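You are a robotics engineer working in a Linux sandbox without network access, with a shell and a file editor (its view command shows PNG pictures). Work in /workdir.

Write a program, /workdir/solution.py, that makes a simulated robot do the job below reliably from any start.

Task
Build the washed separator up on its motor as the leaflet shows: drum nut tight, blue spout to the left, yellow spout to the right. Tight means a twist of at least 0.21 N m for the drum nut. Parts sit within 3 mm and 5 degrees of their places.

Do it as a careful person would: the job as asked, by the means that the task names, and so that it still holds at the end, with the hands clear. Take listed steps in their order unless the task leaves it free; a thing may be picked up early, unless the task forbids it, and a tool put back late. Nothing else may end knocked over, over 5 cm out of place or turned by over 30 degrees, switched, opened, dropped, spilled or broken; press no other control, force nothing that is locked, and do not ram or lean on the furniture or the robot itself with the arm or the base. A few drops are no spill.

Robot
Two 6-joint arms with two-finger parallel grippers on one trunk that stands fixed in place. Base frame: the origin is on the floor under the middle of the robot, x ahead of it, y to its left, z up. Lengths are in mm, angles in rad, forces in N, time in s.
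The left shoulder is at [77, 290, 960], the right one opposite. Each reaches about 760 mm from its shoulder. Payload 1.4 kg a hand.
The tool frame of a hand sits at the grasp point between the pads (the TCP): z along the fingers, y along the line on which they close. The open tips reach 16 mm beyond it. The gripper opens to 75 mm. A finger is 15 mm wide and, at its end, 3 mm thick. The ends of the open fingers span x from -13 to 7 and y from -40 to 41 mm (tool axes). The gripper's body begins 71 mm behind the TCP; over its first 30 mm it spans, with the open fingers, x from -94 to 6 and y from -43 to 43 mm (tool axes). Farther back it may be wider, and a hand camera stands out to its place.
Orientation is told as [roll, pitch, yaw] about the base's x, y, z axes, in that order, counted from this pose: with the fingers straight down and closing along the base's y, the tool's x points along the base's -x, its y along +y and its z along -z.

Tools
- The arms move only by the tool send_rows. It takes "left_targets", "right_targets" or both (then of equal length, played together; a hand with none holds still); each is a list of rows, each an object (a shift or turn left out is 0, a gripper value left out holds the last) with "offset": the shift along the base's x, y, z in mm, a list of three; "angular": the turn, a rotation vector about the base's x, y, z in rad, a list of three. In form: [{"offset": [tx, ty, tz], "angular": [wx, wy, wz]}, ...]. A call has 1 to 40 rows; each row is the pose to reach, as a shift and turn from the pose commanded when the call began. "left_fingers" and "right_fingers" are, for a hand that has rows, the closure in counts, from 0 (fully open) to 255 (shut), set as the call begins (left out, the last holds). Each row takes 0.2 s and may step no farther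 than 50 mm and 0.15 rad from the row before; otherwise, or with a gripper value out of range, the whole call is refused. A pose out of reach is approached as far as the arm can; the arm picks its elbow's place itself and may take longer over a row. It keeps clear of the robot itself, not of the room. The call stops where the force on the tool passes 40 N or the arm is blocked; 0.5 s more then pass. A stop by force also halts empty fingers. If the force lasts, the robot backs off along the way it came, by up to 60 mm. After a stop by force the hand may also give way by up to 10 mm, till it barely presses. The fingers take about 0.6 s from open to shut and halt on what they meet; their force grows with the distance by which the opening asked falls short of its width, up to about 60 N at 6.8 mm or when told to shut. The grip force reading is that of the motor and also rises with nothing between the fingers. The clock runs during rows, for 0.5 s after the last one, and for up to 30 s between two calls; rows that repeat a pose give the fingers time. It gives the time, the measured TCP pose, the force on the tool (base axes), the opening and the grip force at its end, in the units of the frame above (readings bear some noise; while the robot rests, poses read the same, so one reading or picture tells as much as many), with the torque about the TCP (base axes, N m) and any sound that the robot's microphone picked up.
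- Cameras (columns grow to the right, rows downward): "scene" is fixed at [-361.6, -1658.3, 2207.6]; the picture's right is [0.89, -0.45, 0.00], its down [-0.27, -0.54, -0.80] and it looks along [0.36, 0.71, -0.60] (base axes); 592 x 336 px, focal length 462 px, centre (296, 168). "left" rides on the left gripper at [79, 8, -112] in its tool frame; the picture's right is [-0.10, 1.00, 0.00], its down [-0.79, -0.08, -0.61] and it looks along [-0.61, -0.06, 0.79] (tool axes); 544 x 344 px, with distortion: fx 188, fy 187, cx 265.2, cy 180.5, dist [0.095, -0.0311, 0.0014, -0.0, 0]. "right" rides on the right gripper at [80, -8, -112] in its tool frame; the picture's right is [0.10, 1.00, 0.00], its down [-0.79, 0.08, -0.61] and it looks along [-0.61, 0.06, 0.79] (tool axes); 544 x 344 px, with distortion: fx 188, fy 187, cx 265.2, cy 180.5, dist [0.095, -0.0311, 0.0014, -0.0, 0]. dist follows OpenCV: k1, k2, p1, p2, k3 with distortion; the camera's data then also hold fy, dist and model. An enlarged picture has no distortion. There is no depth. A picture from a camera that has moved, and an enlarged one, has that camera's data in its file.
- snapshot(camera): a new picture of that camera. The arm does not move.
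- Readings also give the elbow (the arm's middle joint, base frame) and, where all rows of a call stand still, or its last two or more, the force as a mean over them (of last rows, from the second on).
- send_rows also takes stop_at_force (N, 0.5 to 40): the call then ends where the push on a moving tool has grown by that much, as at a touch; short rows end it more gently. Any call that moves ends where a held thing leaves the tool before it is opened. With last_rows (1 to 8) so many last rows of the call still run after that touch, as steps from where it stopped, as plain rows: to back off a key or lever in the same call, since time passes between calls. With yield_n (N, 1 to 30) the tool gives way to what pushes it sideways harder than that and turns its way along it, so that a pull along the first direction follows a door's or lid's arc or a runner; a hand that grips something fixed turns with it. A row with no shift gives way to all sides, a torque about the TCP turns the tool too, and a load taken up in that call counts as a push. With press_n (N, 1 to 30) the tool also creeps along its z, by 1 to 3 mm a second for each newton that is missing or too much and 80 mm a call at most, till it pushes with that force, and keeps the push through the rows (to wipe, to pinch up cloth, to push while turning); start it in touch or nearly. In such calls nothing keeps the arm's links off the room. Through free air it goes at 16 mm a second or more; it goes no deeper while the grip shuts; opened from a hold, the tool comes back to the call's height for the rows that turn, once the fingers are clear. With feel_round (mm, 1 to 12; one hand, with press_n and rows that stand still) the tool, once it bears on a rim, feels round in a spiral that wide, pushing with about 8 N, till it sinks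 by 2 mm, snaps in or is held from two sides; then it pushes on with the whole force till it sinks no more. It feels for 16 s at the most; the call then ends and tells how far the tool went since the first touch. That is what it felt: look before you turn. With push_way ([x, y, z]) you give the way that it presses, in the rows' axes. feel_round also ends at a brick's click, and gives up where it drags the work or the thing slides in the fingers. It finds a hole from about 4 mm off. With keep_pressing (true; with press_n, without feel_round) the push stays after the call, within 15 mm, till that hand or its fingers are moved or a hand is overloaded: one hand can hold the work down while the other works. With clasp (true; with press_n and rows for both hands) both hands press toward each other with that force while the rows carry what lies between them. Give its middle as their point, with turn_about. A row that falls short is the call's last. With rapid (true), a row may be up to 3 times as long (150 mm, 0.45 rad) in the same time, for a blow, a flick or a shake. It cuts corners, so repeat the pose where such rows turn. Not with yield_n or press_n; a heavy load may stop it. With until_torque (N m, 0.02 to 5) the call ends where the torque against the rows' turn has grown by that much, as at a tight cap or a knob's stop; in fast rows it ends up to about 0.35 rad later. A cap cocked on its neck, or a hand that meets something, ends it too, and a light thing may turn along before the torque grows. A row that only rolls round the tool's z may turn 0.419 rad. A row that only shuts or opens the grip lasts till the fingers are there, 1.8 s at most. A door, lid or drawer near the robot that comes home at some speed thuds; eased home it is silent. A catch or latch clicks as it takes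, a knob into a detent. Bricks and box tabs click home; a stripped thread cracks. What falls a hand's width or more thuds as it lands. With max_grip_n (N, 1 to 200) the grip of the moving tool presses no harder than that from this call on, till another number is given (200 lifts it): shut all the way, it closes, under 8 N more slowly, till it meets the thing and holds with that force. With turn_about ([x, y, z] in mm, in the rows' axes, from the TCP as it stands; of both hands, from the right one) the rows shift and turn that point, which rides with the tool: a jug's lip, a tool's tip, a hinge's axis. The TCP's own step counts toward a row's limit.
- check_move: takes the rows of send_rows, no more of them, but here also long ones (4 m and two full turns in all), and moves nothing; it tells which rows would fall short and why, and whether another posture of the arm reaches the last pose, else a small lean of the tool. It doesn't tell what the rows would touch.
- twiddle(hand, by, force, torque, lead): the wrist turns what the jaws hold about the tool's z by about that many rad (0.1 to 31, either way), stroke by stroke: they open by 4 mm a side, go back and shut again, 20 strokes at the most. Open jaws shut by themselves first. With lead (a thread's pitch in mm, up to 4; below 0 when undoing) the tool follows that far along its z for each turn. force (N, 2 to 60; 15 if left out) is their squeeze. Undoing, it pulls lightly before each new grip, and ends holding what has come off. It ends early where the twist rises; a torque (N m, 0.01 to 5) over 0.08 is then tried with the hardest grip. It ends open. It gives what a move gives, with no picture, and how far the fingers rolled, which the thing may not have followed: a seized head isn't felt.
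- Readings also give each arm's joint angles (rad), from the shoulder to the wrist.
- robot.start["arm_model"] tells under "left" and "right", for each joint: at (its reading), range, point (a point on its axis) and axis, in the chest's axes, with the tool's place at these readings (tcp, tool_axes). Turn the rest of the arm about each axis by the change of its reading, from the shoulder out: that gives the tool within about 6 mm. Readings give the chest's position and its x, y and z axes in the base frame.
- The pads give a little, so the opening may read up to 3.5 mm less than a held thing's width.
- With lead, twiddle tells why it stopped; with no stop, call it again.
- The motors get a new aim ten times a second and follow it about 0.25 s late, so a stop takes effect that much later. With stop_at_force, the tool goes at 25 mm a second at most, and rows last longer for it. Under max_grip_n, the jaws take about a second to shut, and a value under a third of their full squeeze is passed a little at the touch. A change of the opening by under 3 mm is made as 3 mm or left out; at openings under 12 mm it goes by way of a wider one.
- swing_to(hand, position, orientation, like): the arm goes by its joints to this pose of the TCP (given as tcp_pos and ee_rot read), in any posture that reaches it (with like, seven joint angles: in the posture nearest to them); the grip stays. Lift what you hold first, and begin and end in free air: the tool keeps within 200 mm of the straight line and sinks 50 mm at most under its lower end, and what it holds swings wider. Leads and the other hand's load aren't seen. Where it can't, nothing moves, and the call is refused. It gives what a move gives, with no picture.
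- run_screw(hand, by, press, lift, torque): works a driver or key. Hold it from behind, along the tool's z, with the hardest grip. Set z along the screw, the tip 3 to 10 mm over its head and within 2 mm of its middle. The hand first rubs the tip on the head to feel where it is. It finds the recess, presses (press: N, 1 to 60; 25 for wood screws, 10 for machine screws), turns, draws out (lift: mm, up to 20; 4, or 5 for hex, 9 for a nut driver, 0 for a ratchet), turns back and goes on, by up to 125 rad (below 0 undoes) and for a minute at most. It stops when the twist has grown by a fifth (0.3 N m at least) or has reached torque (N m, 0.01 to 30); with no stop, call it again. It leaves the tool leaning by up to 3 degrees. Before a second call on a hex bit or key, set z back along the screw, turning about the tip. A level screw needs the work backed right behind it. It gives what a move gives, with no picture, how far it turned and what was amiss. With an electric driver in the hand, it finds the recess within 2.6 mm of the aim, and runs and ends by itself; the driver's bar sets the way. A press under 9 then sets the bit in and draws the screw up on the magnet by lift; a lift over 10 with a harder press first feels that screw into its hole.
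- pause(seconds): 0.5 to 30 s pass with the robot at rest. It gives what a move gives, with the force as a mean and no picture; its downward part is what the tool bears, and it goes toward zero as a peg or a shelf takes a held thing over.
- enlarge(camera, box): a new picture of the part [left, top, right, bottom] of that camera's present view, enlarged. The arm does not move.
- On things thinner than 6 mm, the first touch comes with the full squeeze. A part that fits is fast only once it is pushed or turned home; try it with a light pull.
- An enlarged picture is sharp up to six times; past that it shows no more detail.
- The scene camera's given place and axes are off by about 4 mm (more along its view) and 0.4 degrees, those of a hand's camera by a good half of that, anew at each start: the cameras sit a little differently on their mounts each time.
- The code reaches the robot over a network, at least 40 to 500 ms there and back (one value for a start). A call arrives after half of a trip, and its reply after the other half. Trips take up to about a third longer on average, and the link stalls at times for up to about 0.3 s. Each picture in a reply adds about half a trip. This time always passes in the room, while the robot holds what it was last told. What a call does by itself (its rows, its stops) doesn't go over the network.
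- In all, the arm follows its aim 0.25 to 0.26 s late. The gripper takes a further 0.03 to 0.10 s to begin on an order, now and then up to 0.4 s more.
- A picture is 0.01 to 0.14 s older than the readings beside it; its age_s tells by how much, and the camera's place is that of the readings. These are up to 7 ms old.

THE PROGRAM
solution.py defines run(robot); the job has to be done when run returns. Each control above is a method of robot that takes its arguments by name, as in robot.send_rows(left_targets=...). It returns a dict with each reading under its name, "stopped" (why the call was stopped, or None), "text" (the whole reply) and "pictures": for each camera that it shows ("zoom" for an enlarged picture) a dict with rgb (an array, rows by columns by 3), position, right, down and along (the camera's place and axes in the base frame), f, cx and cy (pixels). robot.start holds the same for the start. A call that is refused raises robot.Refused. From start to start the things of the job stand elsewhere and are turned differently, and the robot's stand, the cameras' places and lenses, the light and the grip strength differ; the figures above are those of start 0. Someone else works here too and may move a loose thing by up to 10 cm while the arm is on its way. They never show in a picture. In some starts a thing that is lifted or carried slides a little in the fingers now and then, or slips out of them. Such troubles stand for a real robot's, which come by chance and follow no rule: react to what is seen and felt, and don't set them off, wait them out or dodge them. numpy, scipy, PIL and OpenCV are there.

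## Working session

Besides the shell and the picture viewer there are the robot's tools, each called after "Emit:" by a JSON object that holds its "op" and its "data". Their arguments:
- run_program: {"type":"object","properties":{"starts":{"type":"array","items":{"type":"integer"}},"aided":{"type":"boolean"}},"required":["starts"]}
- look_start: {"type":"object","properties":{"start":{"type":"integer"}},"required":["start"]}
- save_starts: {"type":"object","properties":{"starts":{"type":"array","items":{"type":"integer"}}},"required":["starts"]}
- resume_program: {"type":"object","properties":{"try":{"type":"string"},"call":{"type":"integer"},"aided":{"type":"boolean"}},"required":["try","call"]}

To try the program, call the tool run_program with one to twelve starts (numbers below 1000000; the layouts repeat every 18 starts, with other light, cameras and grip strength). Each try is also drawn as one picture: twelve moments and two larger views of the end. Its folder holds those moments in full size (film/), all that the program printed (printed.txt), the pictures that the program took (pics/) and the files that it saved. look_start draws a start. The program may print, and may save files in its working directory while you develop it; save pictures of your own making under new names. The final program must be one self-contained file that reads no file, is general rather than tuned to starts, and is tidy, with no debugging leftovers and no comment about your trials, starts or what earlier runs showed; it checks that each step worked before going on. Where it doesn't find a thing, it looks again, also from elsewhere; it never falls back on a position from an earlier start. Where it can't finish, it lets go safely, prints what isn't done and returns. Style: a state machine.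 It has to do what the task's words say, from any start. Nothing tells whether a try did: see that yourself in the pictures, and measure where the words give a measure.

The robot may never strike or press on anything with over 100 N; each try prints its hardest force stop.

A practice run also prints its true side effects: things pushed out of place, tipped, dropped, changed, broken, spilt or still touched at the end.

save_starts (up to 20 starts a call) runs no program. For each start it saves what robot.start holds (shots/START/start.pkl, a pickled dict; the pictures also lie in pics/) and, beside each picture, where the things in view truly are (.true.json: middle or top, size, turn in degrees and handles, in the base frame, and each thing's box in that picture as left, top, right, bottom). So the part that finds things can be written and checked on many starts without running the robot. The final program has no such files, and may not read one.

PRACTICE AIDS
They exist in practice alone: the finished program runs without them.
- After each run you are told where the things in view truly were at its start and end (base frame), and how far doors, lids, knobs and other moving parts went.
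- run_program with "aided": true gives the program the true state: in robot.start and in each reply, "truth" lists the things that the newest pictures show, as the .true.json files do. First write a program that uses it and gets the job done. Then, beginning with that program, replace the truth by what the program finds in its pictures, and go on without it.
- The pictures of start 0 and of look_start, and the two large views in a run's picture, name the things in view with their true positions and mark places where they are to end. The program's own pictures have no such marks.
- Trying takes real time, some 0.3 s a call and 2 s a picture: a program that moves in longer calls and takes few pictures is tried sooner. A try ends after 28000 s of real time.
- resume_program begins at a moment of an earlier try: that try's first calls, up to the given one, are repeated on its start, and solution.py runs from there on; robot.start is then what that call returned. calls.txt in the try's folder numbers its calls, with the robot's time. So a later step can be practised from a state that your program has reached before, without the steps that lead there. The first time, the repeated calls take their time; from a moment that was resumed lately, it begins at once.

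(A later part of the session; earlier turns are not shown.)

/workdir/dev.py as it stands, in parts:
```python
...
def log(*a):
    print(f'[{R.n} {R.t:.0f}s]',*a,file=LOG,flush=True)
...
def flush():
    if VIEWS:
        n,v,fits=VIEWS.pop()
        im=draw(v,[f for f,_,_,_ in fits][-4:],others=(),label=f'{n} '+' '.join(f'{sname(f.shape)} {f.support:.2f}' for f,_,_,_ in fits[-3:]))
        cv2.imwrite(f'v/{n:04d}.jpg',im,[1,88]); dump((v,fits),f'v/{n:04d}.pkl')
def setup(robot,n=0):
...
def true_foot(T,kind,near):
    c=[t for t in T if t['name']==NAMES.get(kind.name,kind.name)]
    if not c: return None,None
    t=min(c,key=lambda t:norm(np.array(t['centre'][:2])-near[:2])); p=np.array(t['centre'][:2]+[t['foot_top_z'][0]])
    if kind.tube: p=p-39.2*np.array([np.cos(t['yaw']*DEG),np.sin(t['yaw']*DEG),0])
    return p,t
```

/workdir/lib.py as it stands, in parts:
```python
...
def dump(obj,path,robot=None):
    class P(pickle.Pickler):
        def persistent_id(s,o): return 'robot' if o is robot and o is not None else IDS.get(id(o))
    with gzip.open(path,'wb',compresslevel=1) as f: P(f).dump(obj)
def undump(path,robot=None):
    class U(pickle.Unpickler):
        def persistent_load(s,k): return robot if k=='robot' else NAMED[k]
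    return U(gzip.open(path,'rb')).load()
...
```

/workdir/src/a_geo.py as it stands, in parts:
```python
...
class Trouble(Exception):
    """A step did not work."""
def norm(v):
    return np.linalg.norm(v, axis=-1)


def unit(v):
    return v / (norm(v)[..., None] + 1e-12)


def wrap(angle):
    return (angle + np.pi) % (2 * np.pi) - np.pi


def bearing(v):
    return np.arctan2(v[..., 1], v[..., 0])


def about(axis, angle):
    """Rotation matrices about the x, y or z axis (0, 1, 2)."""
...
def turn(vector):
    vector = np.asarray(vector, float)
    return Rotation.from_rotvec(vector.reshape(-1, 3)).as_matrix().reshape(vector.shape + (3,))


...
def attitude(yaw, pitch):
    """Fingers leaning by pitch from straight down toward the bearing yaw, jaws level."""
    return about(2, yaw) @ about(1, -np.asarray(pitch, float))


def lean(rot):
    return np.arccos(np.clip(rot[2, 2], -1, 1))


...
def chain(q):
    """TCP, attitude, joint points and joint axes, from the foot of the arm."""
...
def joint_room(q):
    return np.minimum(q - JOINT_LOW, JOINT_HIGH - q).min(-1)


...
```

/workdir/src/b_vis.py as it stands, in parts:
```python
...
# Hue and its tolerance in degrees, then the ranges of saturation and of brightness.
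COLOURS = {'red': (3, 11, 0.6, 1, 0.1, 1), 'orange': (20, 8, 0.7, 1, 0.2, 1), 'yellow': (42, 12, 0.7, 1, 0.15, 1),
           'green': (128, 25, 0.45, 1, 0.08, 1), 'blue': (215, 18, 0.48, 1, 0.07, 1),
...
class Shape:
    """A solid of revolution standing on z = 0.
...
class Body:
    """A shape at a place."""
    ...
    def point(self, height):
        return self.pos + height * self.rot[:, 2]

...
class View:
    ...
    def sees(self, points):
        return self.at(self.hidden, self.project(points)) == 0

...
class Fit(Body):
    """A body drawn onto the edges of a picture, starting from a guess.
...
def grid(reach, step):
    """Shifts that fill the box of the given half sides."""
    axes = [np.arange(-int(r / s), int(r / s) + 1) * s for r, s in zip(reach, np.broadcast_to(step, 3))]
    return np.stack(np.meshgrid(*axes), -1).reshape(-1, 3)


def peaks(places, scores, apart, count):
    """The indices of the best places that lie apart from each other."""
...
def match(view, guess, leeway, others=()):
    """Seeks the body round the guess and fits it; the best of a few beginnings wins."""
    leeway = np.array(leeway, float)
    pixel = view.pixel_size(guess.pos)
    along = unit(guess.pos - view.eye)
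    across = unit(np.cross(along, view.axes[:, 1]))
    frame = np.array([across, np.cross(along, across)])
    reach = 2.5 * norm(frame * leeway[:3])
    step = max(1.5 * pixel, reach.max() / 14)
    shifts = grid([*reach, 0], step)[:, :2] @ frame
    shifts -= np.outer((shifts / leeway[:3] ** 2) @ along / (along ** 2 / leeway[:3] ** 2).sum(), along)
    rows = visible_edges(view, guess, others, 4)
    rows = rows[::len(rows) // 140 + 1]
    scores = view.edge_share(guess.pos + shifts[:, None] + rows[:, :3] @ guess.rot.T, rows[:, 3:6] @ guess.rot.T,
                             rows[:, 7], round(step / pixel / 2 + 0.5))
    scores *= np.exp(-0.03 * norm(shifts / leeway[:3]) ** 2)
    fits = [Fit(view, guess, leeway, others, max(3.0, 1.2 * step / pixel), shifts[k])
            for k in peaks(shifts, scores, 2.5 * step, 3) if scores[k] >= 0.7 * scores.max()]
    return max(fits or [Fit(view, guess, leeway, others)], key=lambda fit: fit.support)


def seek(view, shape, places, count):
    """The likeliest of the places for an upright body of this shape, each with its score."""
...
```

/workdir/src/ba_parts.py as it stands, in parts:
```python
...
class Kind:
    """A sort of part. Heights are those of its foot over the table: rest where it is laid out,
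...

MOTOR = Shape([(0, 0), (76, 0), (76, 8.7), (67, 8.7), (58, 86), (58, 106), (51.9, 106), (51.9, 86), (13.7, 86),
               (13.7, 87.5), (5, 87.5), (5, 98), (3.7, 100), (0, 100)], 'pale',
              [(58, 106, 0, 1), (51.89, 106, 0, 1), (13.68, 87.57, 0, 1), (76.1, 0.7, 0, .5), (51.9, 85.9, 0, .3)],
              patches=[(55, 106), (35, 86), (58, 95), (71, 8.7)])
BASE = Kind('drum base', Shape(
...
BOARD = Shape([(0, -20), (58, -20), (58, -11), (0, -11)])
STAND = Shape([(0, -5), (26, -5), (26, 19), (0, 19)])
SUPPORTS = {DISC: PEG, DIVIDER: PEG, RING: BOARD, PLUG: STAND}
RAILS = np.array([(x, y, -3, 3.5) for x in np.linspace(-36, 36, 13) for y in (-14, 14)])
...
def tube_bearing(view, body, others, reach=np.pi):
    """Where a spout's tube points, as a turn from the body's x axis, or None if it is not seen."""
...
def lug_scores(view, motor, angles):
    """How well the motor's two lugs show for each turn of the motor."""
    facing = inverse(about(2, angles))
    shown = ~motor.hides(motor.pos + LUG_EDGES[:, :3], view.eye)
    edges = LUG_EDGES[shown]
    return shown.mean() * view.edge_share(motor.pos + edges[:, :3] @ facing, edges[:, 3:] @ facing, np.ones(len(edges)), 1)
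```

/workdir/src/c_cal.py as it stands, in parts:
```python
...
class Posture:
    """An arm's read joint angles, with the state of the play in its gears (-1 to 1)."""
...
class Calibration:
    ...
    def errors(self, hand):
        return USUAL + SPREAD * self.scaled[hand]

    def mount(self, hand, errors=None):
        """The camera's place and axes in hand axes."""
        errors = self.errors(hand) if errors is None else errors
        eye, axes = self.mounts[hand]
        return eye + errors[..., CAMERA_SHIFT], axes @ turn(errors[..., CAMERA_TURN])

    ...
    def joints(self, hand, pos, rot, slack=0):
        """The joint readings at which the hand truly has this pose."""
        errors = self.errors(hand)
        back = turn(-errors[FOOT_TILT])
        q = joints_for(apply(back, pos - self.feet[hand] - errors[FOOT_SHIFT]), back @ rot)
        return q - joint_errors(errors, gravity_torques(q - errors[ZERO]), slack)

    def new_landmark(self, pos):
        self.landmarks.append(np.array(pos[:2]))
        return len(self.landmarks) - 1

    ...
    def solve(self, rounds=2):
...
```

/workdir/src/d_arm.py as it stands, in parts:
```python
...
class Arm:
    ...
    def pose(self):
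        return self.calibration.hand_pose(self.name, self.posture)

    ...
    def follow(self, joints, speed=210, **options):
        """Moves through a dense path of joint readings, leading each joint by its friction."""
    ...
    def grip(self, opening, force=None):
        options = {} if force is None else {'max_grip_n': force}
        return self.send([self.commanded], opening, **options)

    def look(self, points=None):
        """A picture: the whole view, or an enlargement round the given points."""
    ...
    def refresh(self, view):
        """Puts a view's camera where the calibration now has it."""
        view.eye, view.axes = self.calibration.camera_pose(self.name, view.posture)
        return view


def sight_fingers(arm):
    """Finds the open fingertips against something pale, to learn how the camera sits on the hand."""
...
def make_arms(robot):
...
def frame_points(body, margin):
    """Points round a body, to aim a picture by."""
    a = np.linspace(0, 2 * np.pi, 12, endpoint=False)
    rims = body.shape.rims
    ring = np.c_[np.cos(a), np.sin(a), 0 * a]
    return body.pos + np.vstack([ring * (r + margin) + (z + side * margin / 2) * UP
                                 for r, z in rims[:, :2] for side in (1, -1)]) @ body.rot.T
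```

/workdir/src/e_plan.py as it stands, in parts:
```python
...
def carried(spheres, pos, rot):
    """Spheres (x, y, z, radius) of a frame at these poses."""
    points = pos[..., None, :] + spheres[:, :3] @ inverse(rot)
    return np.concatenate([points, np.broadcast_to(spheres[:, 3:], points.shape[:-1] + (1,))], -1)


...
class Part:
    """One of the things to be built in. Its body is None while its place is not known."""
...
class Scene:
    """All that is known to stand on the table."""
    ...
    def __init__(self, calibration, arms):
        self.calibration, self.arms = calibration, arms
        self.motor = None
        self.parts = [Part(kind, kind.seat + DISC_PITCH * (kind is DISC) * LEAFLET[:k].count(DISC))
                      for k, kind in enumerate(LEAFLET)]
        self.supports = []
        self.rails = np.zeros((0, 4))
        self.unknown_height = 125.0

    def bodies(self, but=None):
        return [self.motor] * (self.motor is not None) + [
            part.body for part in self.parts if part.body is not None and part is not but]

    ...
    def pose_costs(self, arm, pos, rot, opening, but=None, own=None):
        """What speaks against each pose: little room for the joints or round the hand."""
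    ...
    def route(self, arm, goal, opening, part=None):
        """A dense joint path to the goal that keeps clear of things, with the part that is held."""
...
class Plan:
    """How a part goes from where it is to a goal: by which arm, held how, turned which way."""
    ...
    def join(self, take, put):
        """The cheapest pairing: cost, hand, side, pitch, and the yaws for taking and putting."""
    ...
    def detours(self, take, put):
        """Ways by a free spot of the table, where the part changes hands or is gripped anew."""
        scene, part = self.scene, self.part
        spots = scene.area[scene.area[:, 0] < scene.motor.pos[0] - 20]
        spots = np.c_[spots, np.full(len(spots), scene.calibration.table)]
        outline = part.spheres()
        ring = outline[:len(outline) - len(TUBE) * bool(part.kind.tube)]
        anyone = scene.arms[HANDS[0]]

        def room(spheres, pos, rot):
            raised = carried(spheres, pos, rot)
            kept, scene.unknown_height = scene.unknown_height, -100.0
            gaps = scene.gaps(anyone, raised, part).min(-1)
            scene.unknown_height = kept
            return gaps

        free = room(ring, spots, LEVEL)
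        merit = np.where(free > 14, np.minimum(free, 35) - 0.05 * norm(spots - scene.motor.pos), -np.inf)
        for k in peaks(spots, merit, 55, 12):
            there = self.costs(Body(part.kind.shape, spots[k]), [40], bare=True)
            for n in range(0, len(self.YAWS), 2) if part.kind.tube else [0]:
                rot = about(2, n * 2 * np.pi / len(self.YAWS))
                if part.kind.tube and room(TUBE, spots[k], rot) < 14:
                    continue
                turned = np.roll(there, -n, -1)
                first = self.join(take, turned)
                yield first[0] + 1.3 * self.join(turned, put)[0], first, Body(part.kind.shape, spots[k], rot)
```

View /workdir/v/b.png

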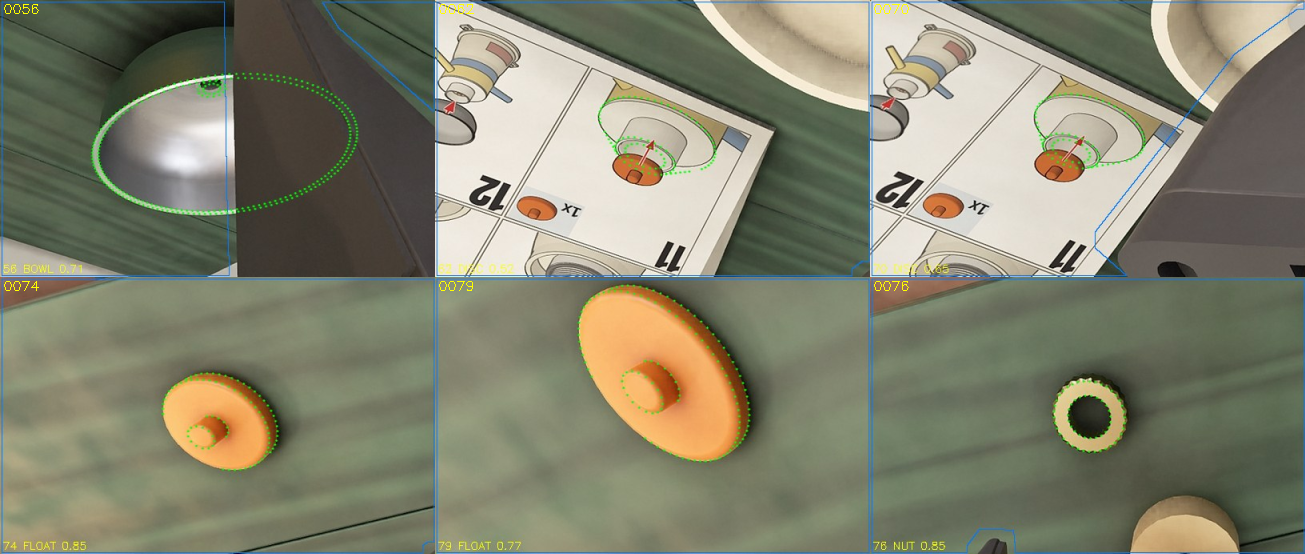

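```bash
cd /workdir && python3 - <<'E'
import re
def sub(f,a,b):
    s=open(f).read(); assert a in s,(f,a); open(f,'w').write(s.replace(a,b,1))
sub('src/b_vis.py',"'orange': (20, 8, 0.7, 1, 0.2, 1), 'yellow': (42, 12, 0.7, 1, 0.15, 1)","'orange': (23, 12, 0.52, 1, 0.2, 1), 'yellow': (45, 14, 0.56, 1, 0.15, 1)")
sub('src/b_vis.py',"""    shifts -= np.outer((shifts / leeway[:3] ** 2) @ along / (along ** 2 / leeway[:3] ** 2).sum(), along)
""","""    slack = 1 / norm(along / leeway[:3])
    shifts -= np.outer((shifts / leeway[:3] ** 2) @ along * slack ** 2, along)
    depths = grid([0, 0, 2.5 * slack], 0.035 * norm(guess.pos - view.eye))[:, 2]
    shifts = (shifts + depths[:, None, None] * along).reshape(-1, 3)
""")
sub('src/b_vis.py',"for k in peaks(shifts, scores, 2.5 * step, 3) if scores[k] >= 0.7 * scores.max()]","for k in peaks(shifts, scores, 2.5 * step, 4) if scores[k] >= 0.65 * scores.max()]")
sub('src/ba_parts.py',"""MOTOR = Shape([(0, 0), (76, 0), (76, 8.7), (67, 8.7), (58, 86), (58, 106), (51.9, 106), (51.9, 86), (13.7, 86),
               (13.7, 87.5), (5, 87.5), (5, 98), (3.7, 100), (0, 100)], 'pale',
              [(58, 106, 0, 1), (51.89, 106, 0, 1), (13.68, 87.57, 0, 1), (76.1, 0.7, 0, .5), (51.9, 85.9, 0, .3)],
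              patches=[(55, 106), (35, 86), (58, 95), (71, 8.7)])""","""MOTOR = Kind('motor', Shape(
    [(0, 0), (76, 0), (76, 8.7), (67, 8.7), (58, 86), (58, 106), (51.9, 106), (51.9, 86), (13.7, 86), (13.7, 87.5),
     (5, 87.5), (5, 98), (3.7, 100), (0, 100)], 'pale',
    [(58, 106, 0, 1), (51.89, 106, 0, 1), (13.68, 87.57, 0, 1), (76.1, 0.7, 0, .5), (51.9, 85.9, 0, .3)],
    patches=[(55, 106), (35, 86), (58, 95), (71, 8.7)]), None, rest=0, clear=0, mouth=0, seat=0)""")
sub('src/e_plan.py',"        self.motor = None\n","        self.motor = Part(MOTOR, 0)\n")
sub('src/e_plan.py',"""        return [self.motor] * (self.motor is not None) + [
            part.body for part in self.parts if part.body is not None and part is not but]""","""        return [part.body for part in [self.motor] + self.parts if part.body is not None and part is not but]""")
s=open('src/e_plan.py').read().replace('scene.motor.pos','scene.motor.body.pos'); open('src/e_plan.py','w').write(s)
E
cat > src/f_find.py <<'E'


# ---------------------------------------------------------------- looking for things

class Eyes:
    """Finds and measures things with the hands' cameras, and learns the arms' errors from them."""
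    # Where to look over the table from: bearing (toward the other arm), reach, height and pitch.
    POSTS = ((0.5, 390, 1010, 0.25), (0.6, 270, 990, -0.05), (-0.35, 270, 990, -0.05), (-0.4, 400, 1010, 0.3),
             (0.05, 430, 990, 0.3), (0.95, 360, 1000, 0.15), (-0.85, 350, 1000, 0.15))
    REST = (-0.6, 300, 1030, 0.3)
    SURE = 0.72

    def __init__(self, scene):
        self.scene, self.calibration, self.arms = scene, scene.calibration, scene.arms
        self.motor_views = []
        self.support_marks = []

    def travel(self, arm, pos, rot, opening=None, part=None):
        """Takes the hand to a pose by a clear way, with the other arm at rest."""
        for other in self.arms.values():
            if other is not arm:
                self.rest(other)
        self.go(arm, arm.joints(pos, rot), opening, part)

    def go(self, arm, goal, opening=None, part=None):
        if joint_room(goal) < 0:
            raise Trouble('a pose is out of reach')
        for _ in range(3):
            path = self.scene.route(arm, goal, max(arm.opening, opening or 0), part)
            stopped = arm.follow(path, opening=opening)
            if not stopped or norm(chain(goal)[0] - chain(arm.posture.q)[0]) < 6:
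                return
            if part is not None and arm.opening < part.kind.grip.width - 5:
                break
        raise Trouble('the arm was stopped: %s' % stopped)

    def post_pose(self, arm, post):
        heading, reach, height, pitch = post
        yaw = -np.sign(arm.foot[1]) * heading
        pos = arm.foot * FLAT + about(2, yaw) @ [reach, 0, height]
        options = attitude(yaw, pitch + np.arange(0, 0.6, 0.04))
        return pos, options[np.argmax(joint_room(arm.joints(pos, options)) > 0.08)]

    def rest(self, arm):
        pos, rot = self.post_pose(arm, self.REST)
        if norm(arm.pose()[0] - pos) > 60:
            self.go(arm, arm.joints(pos, rot))

    def overlook(self, arm, post):
        self.travel(arm, *self.post_pose(arm, post), opening=Arm.WIDEST)
        return arm.look()

    def face(self, arm, point, distance, yaw=0.0, pitch=0.2, above=0.25, opening=None):
        """Brings the camera this far from the point, as near to the wanted attitude as there is room for."""
        yaws, pitches, distances = (a.ravel() for a in np.meshgrid(
            np.arange(-1.2, 1.21, 0.15), np.arange(-0.2, 1.01, 0.1), distance + np.array([0, 35, 80, 140, 220])))
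        rot = attitude(bearing(point - arm.foot) + yaws, pitches)
        eye = self.calibration.mount(arm.name)[0]
        sight = about(1, above) @ unit([0, 0, -16] - eye)
        pos = point - distances[:, None] * (rot @ sight) - rot @ eye
        costs = (self.scene.pose_costs(arm, pos, rot, opening or arm.opening) + 2 * (yaws - yaw) ** 2
                 + 3 * (pitches - pitch) ** 2 + (distances - distance) / 100)
        if not np.isfinite(costs.min()):
            raise Trouble('there is no place to look from')
        self.travel(arm, pos[costs.argmin()], rot[costs.argmin()], opening)

    def examine(self, arm, guess, leeway, but=None):
        """An enlarged picture of a body, with room for a spout's tube, and the fit to it."""
        points = frame_points(guess, 5 + 2 * leeway[0])
        if but is not None and but.kind.tube:
            points = np.vstack([points, guess.pos + grid([125, 125, 0], 125)[1::2]])
        view = arm.look(points)
        return view, match(view, guess, leeway, self.scene.bodies(but))

    def learn(self):
        """Solves the calibration anew and moves the known things with it."""
        table = self.calibration.table
        self.calibration.solve()
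        scene = self.scene
        for part in [scene.motor] + scene.parts:
            if part.body is not None and part.landmark is not None:
                part.body.pos = self.calibration.place(part.landmark, part.height)
            elif part.body is not None:
                part.body.pos[2] += self.calibration.table - table
        for body, (landmark, height) in zip(scene.supports, self.support_marks):
            body.pos = self.calibration.place(landmark, height)

    def orient(self, arm):
        """Sights the spouts, which stand out by their colour, while the camera may still be many degrees off."""
        spouts = [part for part in self.scene.parts if part.kind.tube]
        places = grid([330, 700, 0], 7) + [470, 0, self.calibration.table]
        for post in self.POSTS:
            view = self.overlook(arm, post)
            pos, rot = arm.pose()
            eye, axes, found = view.eye, view.axes, []
            for error in np.array([0, -4, 4, -8, 8, -12, 12]) * DEG:
                tilt = turn(error * rot[:, 1])
                view.eye, view.axes = pos + tilt @ (eye - pos), tilt @ axes
                for part in spouts:
                    for _, place in seek(view, part.kind.shape, places, 1):
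                        fit = match(view, Body(part.kind.shape, place), (5, 5, 12, 0.05))
                        found.append((fit.support * min(fit.count, 120), part,
                                      Body(fit.shape, eye + (fit.pos - view.eye) @ tilt, tilt.T @ fit.rot)))
            for _, part, guess in sorted(found, key=lambda entry: -entry[0])[:2]:
                close, fit = self.examine(arm, guess, (3, 3, 8, 0.03))
                if fit.support > 0.85 and fit.count > 150:
                    self.calibration.add(arm.name, close, fit, self.calibration.new_landmark(fit.pos), 0)
                    self.calibration.solve(4)
                    return self.learn()
        raise Trouble('no spout is to be seen')

    def study_motor(self, arm):
        """Sights the motor from several sides, and the fingertips against it."""
        motor = self.scene.motor
        for distance, yaw, pitch in ((300, 0.6, 0.25), (280, 0, 0.7), (290, -0.6, 0.35)):
            self.face(arm, motor.body.point(60), distance, yaw, pitch, 0.3)
            view, fit = self.examine(arm, motor.body, (8, 8, 6, 0.02), motor)
            if fit.support > self.SURE:
                self.calibration.add(arm.name, view, fit, motor.landmark, 0)
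                self.motor_views.append((view, fit))
                self.learn()
        for yaw in (0, 0.4, -0.4):
            self.face(arm, motor.body.point(90), 230, yaw, 0.3, 0, opening=36)
            if sight_fingers(arm) == 2:
                break
        self.learn()

    def read_motor_turn(self):
        angles = np.arange(-30, 30.1, 0.25) * DEG
        scores = sum(lug_scores(view, fit, angles) for view, fit in self.motor_views)
        self.scene.motor.body.rot = about(2, angles[np.argmax(scores)])

    def places_for(self, kind, height):
        """Where on the table a part of this kind may be, given what is known to stand there."""
        places = grid([330, 800, 0], np.clip(kind.shape.radius / 7, 3, 6)) + [470, 0, self.calibration.table + height]
        places = places[np.min([norm((places - arm.foot) * FLAT) for arm in self.arms.values()], 0) < 740]
        for body in self.scene.bodies():
            places = places[norm((places - body.pos) * FLAT) > 0.8 * (min(body.shape.radius, 60) + kind.shape.radius)]
        return places

    def recognise(self, arm, view, parts, heights=None):
        """Seeks the parts in a whole view, and takes a closer look at what seems to be one."""
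        for kind in dict.fromkeys(part.kind for part in parts):
            missing = [part for part in parts if part.kind is kind and part.body is None]
            arm.refresh(view)
            found = []
            for height in (heights or [kind.rest]) if missing else ():
                for _, place in seek(view, kind.shape, self.places_for(kind, height), len(missing) + 3):
                    fit = Fit(view, Body(kind.shape, place), (4, 4, 3, 0.015), self.scene.bodies(), 2.5)
                    if fit.support > 0.45 and view.sees(frame_points(fit, 0)).mean() > 0.65:
                        found.append((fit, height))
            found.sort(key=lambda entry: -entry[0].support * entry[0].colour)
            misses = 0
            for rough, height in found:
                if missing and misses < 2 and all(
                        norm((rough.pos - body.pos) * FLAT) > kind.shape.radius for body in self.scene.bodies()):
                    if self.confirm(arm, missing[0], Body(kind.shape, rough.pos), height):
                        missing.pop(0)
                    else:
                        misses += 1

    def confirm(self, arm, part, guess, height):
        kind = part.kind
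        view, fit = self.examine(arm, guess, (3, 3, 4, 0.015), part)
        if fit.support < self.SURE or fit.colour < 0.45 or abs(fit.measured.pos[2] - self.calibration.table - height) > 18:
            return False
        heading = tube_bearing(view, Body(kind.shape, fit.pos), self.scene.bodies(part)) if kind.tube else 0
        if heading is None:
            return False
        part.body, part.height = Body(kind.shape, fit.pos, about(2, heading)), height
        part.landmark = self.calibration.new_landmark(fit.pos)
        self.calibration.add(arm.name, view, fit, part.landmark, height)
        if height == kind.rest and kind in SUPPORTS and self.scene.unknown_height:
            self.scene.supports.append(Body(SUPPORTS[kind], fit.pos))
            self.support_marks.append((part.landmark, height))
        self.learn()
        return True

    def sweep(self, parts, heights=None):
        """Looks over the table from one post after another till the parts are found."""
        for posts in (self.POSTS[:2], self.POSTS[2:4], self.POSTS[4:]):
            for hand in reversed(HANDS):
                for post in posts:
                    if any(part.body is None for part in parts):
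                        self.recognise(self.arms[hand], self.overlook(self.arms[hand], post), parts, heights)

    def survey(self):
        """Finds the motor and, as far as they are to be seen, all parts."""
        scene = self.scene
        for arm in self.arms.values():
            self.orient(arm)
        self.sweep([scene.motor])
        if scene.motor.body is None:
            raise Trouble('the motor is not to be seen')
        for hand in reversed(HANDS):
            self.study_motor(self.arms[hand])
        self.read_motor_turn()
        self.sweep(sorted(scene.parts, key=lambda part: (part.kind.shape.colour in ('pale', 'black', 'brass'),
                                                         -part.kind.shape.radius)))
        self.lay_out()

    def lay_out(self):
        """Works out the rack's rails and the stretch of the table that things have stood on."""
        scene = self.scene
        scene.unknown_height = 0.0
        pegs = np.array([body.pos[:2] for body in scene.supports if body.shape is not STAND]).reshape(-1, 2)
        steps = (pegs[:, None] - pegs).reshape(-1, 2)
        steps = steps[(norm(steps) > 70) & (norm(steps) < 105)]
        heading = np.angle(np.exp(4j * bearing(steps)).sum()) / 4
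        for body in scene.supports:
            if body.shape is BOARD:
                scene.rails = carried(RAILS, body.pos, about(2, heading))
        places = grid([330, 800, 0], 20)[:, :2] + [470, 0]
        scene.area = places[Delaunay([body.pos[:2] for body in scene.bodies()]).find_simplex(places) >= 0]
E
cat > solution.py <<'E'
exec(open('/workdir/dev.py').read())
def run(robot):
    r=setup(robot); cal,arms=make_arms(r); scene=Scene(cal,arms); eyes=Eyes(scene); t0=time.process_time()
    try:
        eyes.survey(); m=scene.motor.body
        print('missing',[p.kind.name for p in scene.parts if p.body is None],'table',round(cal.table,1),'motor',m.pos.round(1),round(bearing(m.rot[:,0])/DEG,1),'cpu',round(time.process_time()-t0),r.n,r.t)
        out=[]
        for p in scene.parts:
            if p.body is not None:
                q,t=true_foot(robot.start['truth'],p.kind,p.body.pos)
                if t: out.append(f"{p.kind.name[-4:]}{(p.body.pos-q).round().astype(int).tolist()}".replace(' ','')+(f"{wrap(bearing(p.body.rot[:,0])-t['yaw']*DEG)/DEG:.0f}" if p.kind.tube else ''))
        log(' '.join(out)); log([(cal.errors(h)[CAMERA_SHIFT].round(1),len(cal.tips[h])) for h in HANDS])
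    except Exception: traceback.print_exc(file=sys.stdout)
    flush(); dump(eyes,'s/survey.pkl',r)
E
python3 -c "exec(open('dev.py').read())"
```

```text
(no output)
```

Emit:
{"op": "run_program", "data": {"starts": [4,7,5,0], "aided": true}}

```text
start 4: the program ran to its end; ended at 90 s after 83 calls; force stops 0; side effects: none; picture: runs/010_start4/film.png
truly, at the start (base frame, mm): drum base middle [396.0, -190.0, 771.0], turned -134.0 degrees; rubber ring middle [591.0, -606.0, 752.0], turned -95.0 degrees; cone disc middle [527.0, -335.0, 758.0], turned -95.0 degrees; cone disc middle [519.0, -422.0, 758.0], turned -95.0 degrees; cone disc middle [511.0, -510.0, 758.0], turned -95.0 degrees; cone disc middle [504.0, -597.0, 758.0], turned -95.0 degrees; cone disc middle [615.0, -342.0, 758.0], turned -95.0 degrees; cone disc middle [607.0, -430.0, 758.0], turned -95.0 degrees; dividing disc middle [599.0, -518.0, 763.0], turned -95.0 degrees; drum cover middle [360.0, -301.0, 754.0], turned 171.0 degrees; skim milk spout middle [376.0, 63.0, 747.0], turned 106.0 degrees; cream spout middle [587.0, -5.0, 755.0], turned 13.0 degrees; float chamber middle [454.0, 316.0, 751.0], turned -12.0 degrees; float middle [340.0, -683.0, 741.0], turned 143.0 degrees; milk bowl middle [644.0, 191.0, 769.0], turned -81.0 degrees; milk plug middle [404.0, -429.0, 780.0], turned -122.0 degrees
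truly, at the end (base frame, mm): drum base middle [396.0, -190.0, 771.0], turned -134.0 degrees; rubber ring middle [591.0, -606.0, 752.0], turned -95.0 degrees; cone disc middle [527.0, -335.0, 758.0], turned -95.0 degrees; cone disc middle [519.0, -422.0, 758.0], turned -95.0 degrees; cone disc middle [511.0, -510.0, 758.0], turned -95.0 degrees; cone disc middle [504.0, -597.0, 758.0], turned -95.0 degrees; cone disc middle [615.0, -342.0, 758.0], turned -95.0 degrees; cone disc middle [607.0, -430.0, 758.0], turned -95.0 degrees; dividing disc middle [599.0, -518.0, 763.0], turned -95.0 degrees; drum cover middle [360.0, -301.0, 754.0], turned 171.0 degrees; skim milk spout middle [376.0, 63.0, 747.0], turned 106.0 degrees; cream spout middle [587.0, -5.0, 755.0], turned 13.0 degrees; float chamber middle [454.0, 316.0, 751.0], turned -12.0 degrees; float middle [340.0, -683.0, 741.0], turned 143.0 degrees; milk bowl middle [644.0, 191.0, 769.0], turned -81.0 degrees; milk plug middle [404.0, -429.0, 780.0], turned -122.0 degrees
missing [] table 729.8 motor [ 544.5 -200.3  729.8] -2.3 cpu 13 83 89.4

start 7: the program ran to its end; ended at 98 s after 85 calls; force stops 0; side effects: none; picture: runs/010_start7/film.png
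truly, at the start (base frame, mm): drum base middle [412.0, 113.0, 771.0], turned 144.0 degrees; rubber ring middle [565.0, -308.0, 752.0], turned -87.0 degrees; cone disc middle [462.0, -50.0, 758.0], turned -87.0 degrees; cone disc middle [467.0, -138.0, 758.0], turned -87.0 degrees; cone disc middle [472.0, -225.0, 758.0], turned -87.0 degrees; cone disc middle [477.0, -313.0, 758.0], turned -87.0 degrees; cone disc middle [550.0, -45.0, 758.0], turned -87.0 degrees; cone disc middle [555.0, -133.0, 758.0], turned -87.0 degrees; dividing disc middle [560.0, -220.0, 763.0], turned -87.0 degrees; drum cover middle [347.0, 2.0, 754.0], turned -69.0 degrees; skim milk spout middle [377.0, 312.0, 747.0], turned 82.0 degrees; cream spout middle [638.0, 253.0, 755.0], turned -21.0 degrees; float chamber middle [364.0, 619.0, 751.0], turned 125.0 degrees; float middle [338.0, -312.0, 741.0], turned 31.0 degrees; milk bowl middle [562.0, 488.0, 769.0], turned -76.0 degrees; milk plug middle [347.0, -216.0, 780.0], turned -83.0 degrees
truly, at the end (base frame, mm): drum base middle [412.0, 113.0, 771.0], turned 144.0 degrees; rubber ring middle [565.0, -308.0, 752.0], turned -87.0 degrees; cone disc middle [462.0, -50.0, 758.0], turned -87.0 degrees; cone disc middle [467.0, -138.0, 758.0], turned -87.0 degrees; cone disc middle [472.0, -225.0, 758.0], turned -87.0 degrees; cone disc middle [477.0, -313.0, 758.0], turned -87.0 degrees; cone disc middle [550.0, -45.0, 758.0], turned -87.0 degrees; cone disc middle [555.0, -133.0, 758.0], turned -87.0 degrees; dividing disc middle [560.0, -220.0, 763.0], turned -87.0 degrees; drum cover middle [347.0, 2.0, 754.0], turned -69.0 degrees; skim milk spout middle [377.0, 312.0, 747.0], turned 82.0 degrees; cream spout middle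 [638.0, 253.0, 755.0], turned -21.0 degrees; float chamber middle [364.0, 619.0, 751.0], turned 125.0 degrees; float middle [338.0, -312.0, 741.0], turned 31.0 degrees; milk bowl middle [562.0, 488.0, 769.0], turned -76.0 degrees; milk plug middle [347.0, -216.0, 780.0], turned -83.0 degrees
missing [] table 729.0 motor [547.9 100.5 729. ] -1.0 cpu 11 85 97.6

start 5: the program ran to its end; ended at 89 s after 70 calls; force stops 0; side effects: none; picture: runs/010_start5/film.png
truly, at the start (base frame, mm): drum base middle [331.0, 241.0, 771.0], turned -1.0 degrees; rubber ring middle [521.0, -214.0, 752.0], turned -92.0 degrees; cone disc middle [444.0, 53.0, 758.0], turned -92.0 degrees; cone disc middle [441.0, -35.0, 758.0], turned -92.0 degrees; cone disc middle [437.0, -123.0, 758.0], turned -92.0 degrees; cone disc middle [433.0, -211.0, 758.0], turned -92.0 degrees; cone disc middle [532.0, 49.0, 758.0], turned -92.0 degrees; cone disc middle [528.0, -38.0, 758.0], turned -92.0 degrees; dividing disc middle [525.0, -126.0, 763.0], turned -92.0 degrees; drum cover middle [208.0, 65.0, 754.0], turned -139.0 degrees; skim milk spout middle [313.0, 405.0, 747.0], turned 91.0 degrees; cream spout middle [504.0, 386.0, 755.0], turned -179.0 degrees; float chamber middle [317.0, 591.0, 751.0], turned 105.0 degrees; float middle [326.0, 25.0, 741.0], turned 101.0 degrees; milk bowl middle [565.0, 612.0, 769.0], turned -164.0 degrees; milk plug middle [339.0, -207.0, 780.0], turned -70.0 degrees
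truly, at the end (base frame, mm): drum base middle [331.0, 241.0, 771.0], turned -1.0 degrees; rubber ring middle [521.0, -214.0, 752.0], turned -92.0 degrees; cone disc middle [444.0, 53.0, 758.0], turned -92.0 degrees; cone disc middle [441.0, -35.0, 758.0], turned -92.0 degrees; cone disc middle [437.0, -123.0, 758.0], turned -92.0 degrees; cone disc middle [433.0, -211.0, 758.0], turned -92.0 degrees; cone disc middle [532.0, 49.0, 758.0], turned -92.0 degrees; cone disc middle [528.0, -38.0, 758.0], turned -92.0 degrees; dividing disc middle [525.0, -126.0, 763.0], turned -92.0 degrees; drum cover middle [208.0, 65.0, 754.0], turned -139.0 degrees; skim milk spout middle [313.0, 405.0, 747.0], turned 91.0 degrees; cream spout middle [504.0, 386.0, 755.0], turned -179.0 degrees; float chamber middle [317.0, 591.0, 751.0], turned 105.0 degrees; float middle [326.0, 25.0, 741.0], turned 101.0 degrees; milk bowl middle [565.0, 612.0, 769.0], turned -164.0 degrees; milk plug middle [339.0, -207.0, 780.0], turned -70.0 degrees
missing [] table 729.2 motor [444.3 198.6 729.2] 1.8 cpu 9 70 87.7

start 0: the program ran to its end; ended at 69 s after 60 calls; force stops 0; side effects: none; picture: runs/010_start0/film.png
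truly, at the start (base frame, mm): drum base middle [345.0, 120.0, 771.0], turned -114.0 degrees; rubber ring middle [607.0, -364.0, 752.0], turned -89.0 degrees; cone disc middle [513.0, -102.0, 758.0], turned -89.0 degrees; cone disc middle [515.0, -190.0, 758.0], turned -89.0 degrees; cone disc middle [517.0, -278.0, 758.0], turned -89.0 degrees; cone disc middle [519.0, -366.0, 758.0], turned -89.0 degrees; cone disc middle [601.0, -100.0, 758.0], turned -89.0 degrees; cone disc middle [603.0, -188.0, 758.0], turned -89.0 degrees; dividing disc middle [605.0, -276.0, 763.0], turned -89.0 degrees; drum cover middle [339.0, -24.0, 754.0], turned -107.0 degrees; skim milk spout middle [423.0, 337.0, 747.0], turned 89.0 degrees; cream spout middle [741.0, 218.0, 755.0], turned 1.0 degrees; float chamber middle [344.0, 565.0, 751.0], turned 143.0 degrees; float middle [409.0, -380.0, 741.0], turned 45.0 degrees; milk bowl middle [618.0, 567.0, 769.0], turned 147.0 degrees; milk plug middle [399.0, -225.0, 780.0], turned -78.0 degrees
truly, at the end (base frame, mm): drum base middle [345.0, 120.0, 771.0], turned -114.0 degrees; rubber ring middle [607.0, -364.0, 752.0], turned -89.0 degrees; cone disc middle [513.0, -102.0, 758.0], turned -89.0 degrees; cone disc middle [515.0, -190.0, 758.0], turned -89.0 degrees; cone disc middle [517.0, -278.0, 758.0], turned -89.0 degrees; cone disc middle [519.0, -366.0, 758.0], turned -89.0 degrees; cone disc middle [601.0, -100.0, 758.0], turned -89.0 degrees; cone disc middle [603.0, -188.0, 758.0], turned -89.0 degrees; dividing disc middle [605.0, -276.0, 763.0], turned -89.0 degrees; drum cover middle [339.0, -24.0, 754.0], turned -107.0 degrees; skim milk spout middle [423.0, 337.0, 747.0], turned 89.0 degrees; cream spout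 middle [741.0, 218.0, 755.0], turned 1.0 degrees; float chamber middle [344.0, 565.0, 751.0], turned 143.0 degrees; float middle [409.0, -380.0, 741.0], turned 45.0 degrees; milk bowl middle [618.0, 567.0, 769.0], turned 147.0 degrees; milk plug middle [399.0, -225.0, 780.0], turned -78.0 degrees
missing [] table 728.4 motor [544.7 100.6 728.4] -2.0 cpu 8 60 67.0
```

```bash
cd /workdir && for s in 4 7 5 0; do tail -2 runs/010_start$s/log.txt; grep fit runs/010_start$s/log.txt | awk '{print $4,$6}' | tail -n +15 | tr '\n' ';' | sed 's/_SPOUT//g'; echo; done
cat > p1.py <<'E'
exec(open('/workdir/lib.py').read())
for d in sys.argv[1:]:
    e=undump(f'runs/{d}/s/survey.pkl'); sc=e.scene; m=sc.motor.body; print(d,m.pos)
    for a in sc.arms.values(): a.posture=Posture(a.joints(*e.post_pose(a,e.REST))); a.commanded=a.posture.q
    todo=list(sc.parts)
    for p in todo:
        t=time.time()
        for k in range(3):
            goal=Body(p.kind.shape,m.pos+p.seat*UP,m.rot@about(2,p.kind.tube or 0))
            try: pl=Plan(sc,p,goal)
            except Trouble as x: print('  ',p.kind.name,x); p.body=goal; break
            f=lambda r:(round(bearing(r[:,1])/DEG-90),round(lean(r)/DEG))
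            print('  ',p.kind.name,p.body.pos[:2].round(),pl.arm.name[0],pl.side,f(pl.take_rot),f(pl.put_rot),'cost %.1f'%pl.cost,'' if pl.final else f'VIA {pl.goal.pos}','%.1fs'%(time.time()-t))
            p.body=pl.goal
            if pl.final: break
E
python3 p1.py 010_start0 010_start4
```

```text
[83 89s] base[0,0,0] ring[-8,3,0] disc[0,0,0] disc[-1,-2,0] disc[-1,-1,0] disc[-2,-2,0] disc[-2,0,0] disc[-3,-2,0] disc[-7,1,0] over[-1,0,0] pout[0,1,0]-0 pout[1,0,0]-0 mber[2,1,0] loat[-3,-2,0] bowl[-1,0,0] plug[-2,-1,0]
[83 89s] [(array([-1.3, -0.8, -0.6]), 2), (array([-1.7, -1.7, -3. ]), 2)]
SKIM 0.97;SKIM 0.98;CREAM 1.00;SKIM 0.98;CREAM 1.00;SKIM 0.98;CREAM 1.00;SKIM 0.98;CREAM 0.70;SKIM 0.98;CREAM 1.00;SKIM 0.71;CREAM 0.57;SKIM 0.97;CREAM 0.61;SKIM 0.99;MOTOR 0.94;MOTOR 0.91;MOTOR 0.98;MOTOR 0.94;MOTOR 0.90;MOTOR 0.84;MOTOR 0.94;SKIM 1.00;CREAM 0.99;BOWL 0.71;BOWL 0.30;CHAMBER 0.99;BASE 0.93;DISC 0.89;DISC 0.88;DISC 0.17;DISC 0.32;FLOAT 0.31;FLOAT 0.19;PLUG 0.87;COVER 0.94;RING 0.15;DISC 0.80;DISC 0.83;DISC 0.61;DISC 0.28;NUT 0.25;DIVIDER 0.67;DIVIDER 0.97;FLOAT 0.65;FLOAT 0.57;BOWL 0.79;RING 0.78;DISC 0.27;DISC 0.41;NUT 0.65;NUT 0.19;FLOAT 0.62;FLOAT 0.74;DISC 0.28;DISC 0.24;NUT 0.27;NUT 0.19;FLOAT 0.79;DISC 0.93;NUT 0.81;DISC 0.92;
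[85 98s] base[2,-2,-1] ring[0,-3,-1] disc[1,-3,-1] disc[1,-2,-1] disc[1,-2,-1] disc[2,-2,-1] disc[4,2,-1] disc[4,2,-1] disc[1,-3,-1] over[1,-1,-1] pout[1,-2,-1]-0 pout[2,3,-1]1 mber[2,-3,-1] loat[2,-2,-1] bowl[3,-3,-1] plug[1,-1,-1]
[85 98s] [(array([-2.6,  0.1, -1.3]), 2), (array([-2. , -0.1, -4. ]), 2)]
SKIM 0.81;CREAM 0.70;SKIM 0.57;CREAM 0.62;SKIM 0.77;CREAM 0.70;SKIM 0.59;CREAM 0.46;SKIM 1.00;MOTOR 0.36;MOTOR 0.32;MOTOR 0.29;MOTOR 0.92;MOTOR 0.86;MOTOR 0.86;MOTOR 0.87;MOTOR 0.94;MOTOR 0.95;MOTOR 0.92;SKIM 0.99;DIVIDER 0.95;FLOAT 0.39;FLOAT 0.28;BOWL 0.80;CHAMBER 0.91;BASE 0.98;COVER 0.93;RING 1.00;DISC 0.88;DISC 0.35;DISC 0.98;DISC 0.96;DISC 0.28;NUT 0.56;NUT 0.22;FLOAT 0.84;PLUG 0.91;DISC 0.92;DISC 0.29;NUT 0.87;CREAM 1.00;DISC 0.40;DISC 0.15;CREAM 1.00;DISC 0.85;DISC 0.84;CREAM 0.99;
[70 88s] base[-1,0,-1] ring[-1,-2,-1] disc[0,-1,-1] disc[0,-1,-1] disc[-1,-1,-1] disc[-1,-1,-1] disc[-1,-1,-1] disc[-1,-1,-1] disc[-1,-1,-1] over[-1,0,-1] pout[0,0,-1]0 pout[0,0,-1]-2 mber[0,-1,-1] loat[-2,0,-1] bowl[-1,0,-1] plug[-2,-1,-1]
[70 88s] [(array([-2.7, -1.1, -2. ]), 2), (array([-0.1,  2.3, -2.3]), 2)]
SKIM 0.77;CREAM 0.73;SKIM 0.54;CREAM 0.54;SKIM 0.67;CREAM 0.54;SKIM 0.52;CREAM 0.46;SKIM 0.95;MOTOR 0.86;MOTOR 0.87;MOTOR 0.86;MOTOR 0.91;MOTOR 0.89;MOTOR 0.87;MOTOR 0.89;SKIM 0.96;CREAM 0.98;DIVIDER 0.97;FLOAT 0.84;BOWL 0.65;CHAMBER 0.91;BASE 0.97;RING 1.00;DISC 0.96;DISC 0.95;DISC 0.97;DISC 0.86;DISC 0.94;DISC 0.94;NUT 0.75;PLUG 0.93;COVER 0.94;BOWL 0.25;BOWL 0.28;BOWL 0.77;
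[60 67s] base[-1,-1,-2] ring[1,-1,-2] disc[1,-1,-2] disc[2,-1,-2] disc[1,-1,-2] disc[1,-1,-2] disc[1,-1,-2] disc[1,1,-2] disc[2,-1,-2] over[0,-1,-2] pout[-1,-1,-2]1 pout[-1,-1,-2]1 mber[-2,-2,-2] loat[1,1,-2] bowl[-2,-1,-2] plug[0,0,-2]
[60 67s] [(array([ 0.9, -0.3, -0.6]), 2), (array([-0.5,  2. , -2.2]), 2)]
SKIM 0.99;CREAM 0.89;SKIM 0.89;CREAM 0.77;SKIM 0.78;CREAM 0.75;SKIM 0.69;CREAM 0.76;SKIM 0.58;CREAM 0.56;SKIM 0.60;SKIM 0.48;CREAM 0.48;SKIM 0.99;MOTOR 0.40;MOTOR 0.88;MOTOR 0.82;MOTOR 0.92;MOTOR 0.91;MOTOR 0.86;MOTOR 0.83;MOTOR 0.87;SKIM 1.00;CREAM 0.99;DIVIDER 0.94;FLOAT 0.37;FLOAT 0.35;BOWL 0.81;CHAMBER 0.91;BASE 0.96;COVER 0.90;RING 0.97;DISC 0.97;DISC 0.93;DISC 0.94;DISC 0.95;DISC 0.37;DISC 0.87;DISC 0.31;NUT 0.78;FLOAT 0.81;PLUG 0.95;DISC 0.88;
010_start0 [544.74 100.6  728.43]
   drum base [344. 119.] l 0 (-30, 24) (-22, 24) cost 1.0  0.1s
   rubber ring no grip on the rubber ring is in reach
   cone disc [ 602. -101.] r 0 (15, 44) (37, 44) cost 2.6  0.1s
   cone disc [ 519. -279.] r 0 (7, 44) (37, 44) cost 2.1  0.1s
   cone disc [ 604. -189.] r 0 (30, 44) (37, 44) cost 2.6  0.1s
   cone disc [ 514. -103.] l 0 (-53, 36) (-22, 36) cost 1.5  0.1s
   cone disc [ 516. -191.] r 0 (-30, 44) (37, 44) cost 2.3  0.1s
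   cone disc [ 520. -365.] r 0 (-22, 44) (37, 44) cost 2.1  0.1s
   dividing disc [ 607. -277.] r 0 (7, 48) (37, 48) cost 2.5  0.1s
   drum cover [339. -25.] l 0 (-53, 28) (-22, 28) cost 1.2  0.1s
   drum nut [433. -40.] l 0 (-45, 24) (-22, 24) cost 1.0  0.2s
   blue spout [421. 297.] l -1 (-30, 24) (-32, 24) cost 1.2  0.2s
   yellow spout [700. 216.] l 1 (-5, 44) (-23, 44) cost 2.2 VIA [470.   340.   728.43] 1.7s
   yellow spout [470. 340.] l -1 (30, 24) (-47, 24) cost 1.2  1.8s
   float chamber [342. 563.] l 0 (45, 28) (-22, 28) cost 1.2  0.1s
   float [ 410. -379.] r 0 (22, 48) (37, 48) cost 3.6  0.1s
   milk bowl [616. 566.] l -1 (0, 32) (-45, 32) cost 1.5  0.0s
   milk plug [ 399. -225.] l 0 (-60, 40) (-22, 40) cost 1.8  0.1s
010_start4 [ 544.52 -200.3   729.78]
   drum base [ 396. -190.] r 0 (15, 16) (15, 16) cost 0.7  0.1s
   rubber ring no grip on the rubber ring is in reach
   cone disc [ 527. -335.] r 0 (0, 16) (15, 16) cost 0.7  0.1s
   cone disc [ 614. -344.] r 0 (-8, 20) (15, 20) cost 0.9  0.1s
   cone disc [ 518. -423.] r 0 (-30, 16) (15, 16) cost 0.7  0.1s
   cone disc [ 605. -432.] r 0 (-15, 24) (15, 24) cost 1.0  0.1s
   cone disc [ 509. -510.] r 0 (-8, 16) (15, 16) cost 0.7  0.1s
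   cone disc [ 501. -599.] r 0 (-38, 16) (15, 16) cost 0.7  0.1s
   dividing disc [ 592. -517.] r 0 (-22, 28) (15, 28) cost 1.2  0.1s
   drum cover [ 359. -301.] r 0 (0, 20) (15, 20) cost 0.9  0.1s
   drum nut [ 327. -453.] r 0 (-53, 16) (15, 16) cost 0.8  0.1s
   blue spout [387.  26.] r 1 (38, 16) (20, 16) cost 0.8  0.3s
   yellow spout [549. -14.] r 1 (73, 36) (-32, 36) cost 2.6  0.1s
   float chamber [456. 317.] l 0 (0, 0) (-38, 0) cost 0.0 VIA [410.    40.   729.78] 0.9s
   float chamber [410.  40.] r 0 (45, 20) (15, 20) cost 0.8  1.0s
   float [ 337. -685.] r 0 (-53, 24) (15, 24) cost 1.0  0.1s
   milk bowl [643. 191.] l 1 (30, 24) (-38, 24) cost 1.2 VIA [450.     0.   729.78] 1.7s
   milk bowl [450.   0.] r -1 (37, 28) (0, 28) cost 1.2  1.8s
   milk plug [ 402. -430.] r 0 (-22, 36) (15, 36) cost 1.5  0.1s
```

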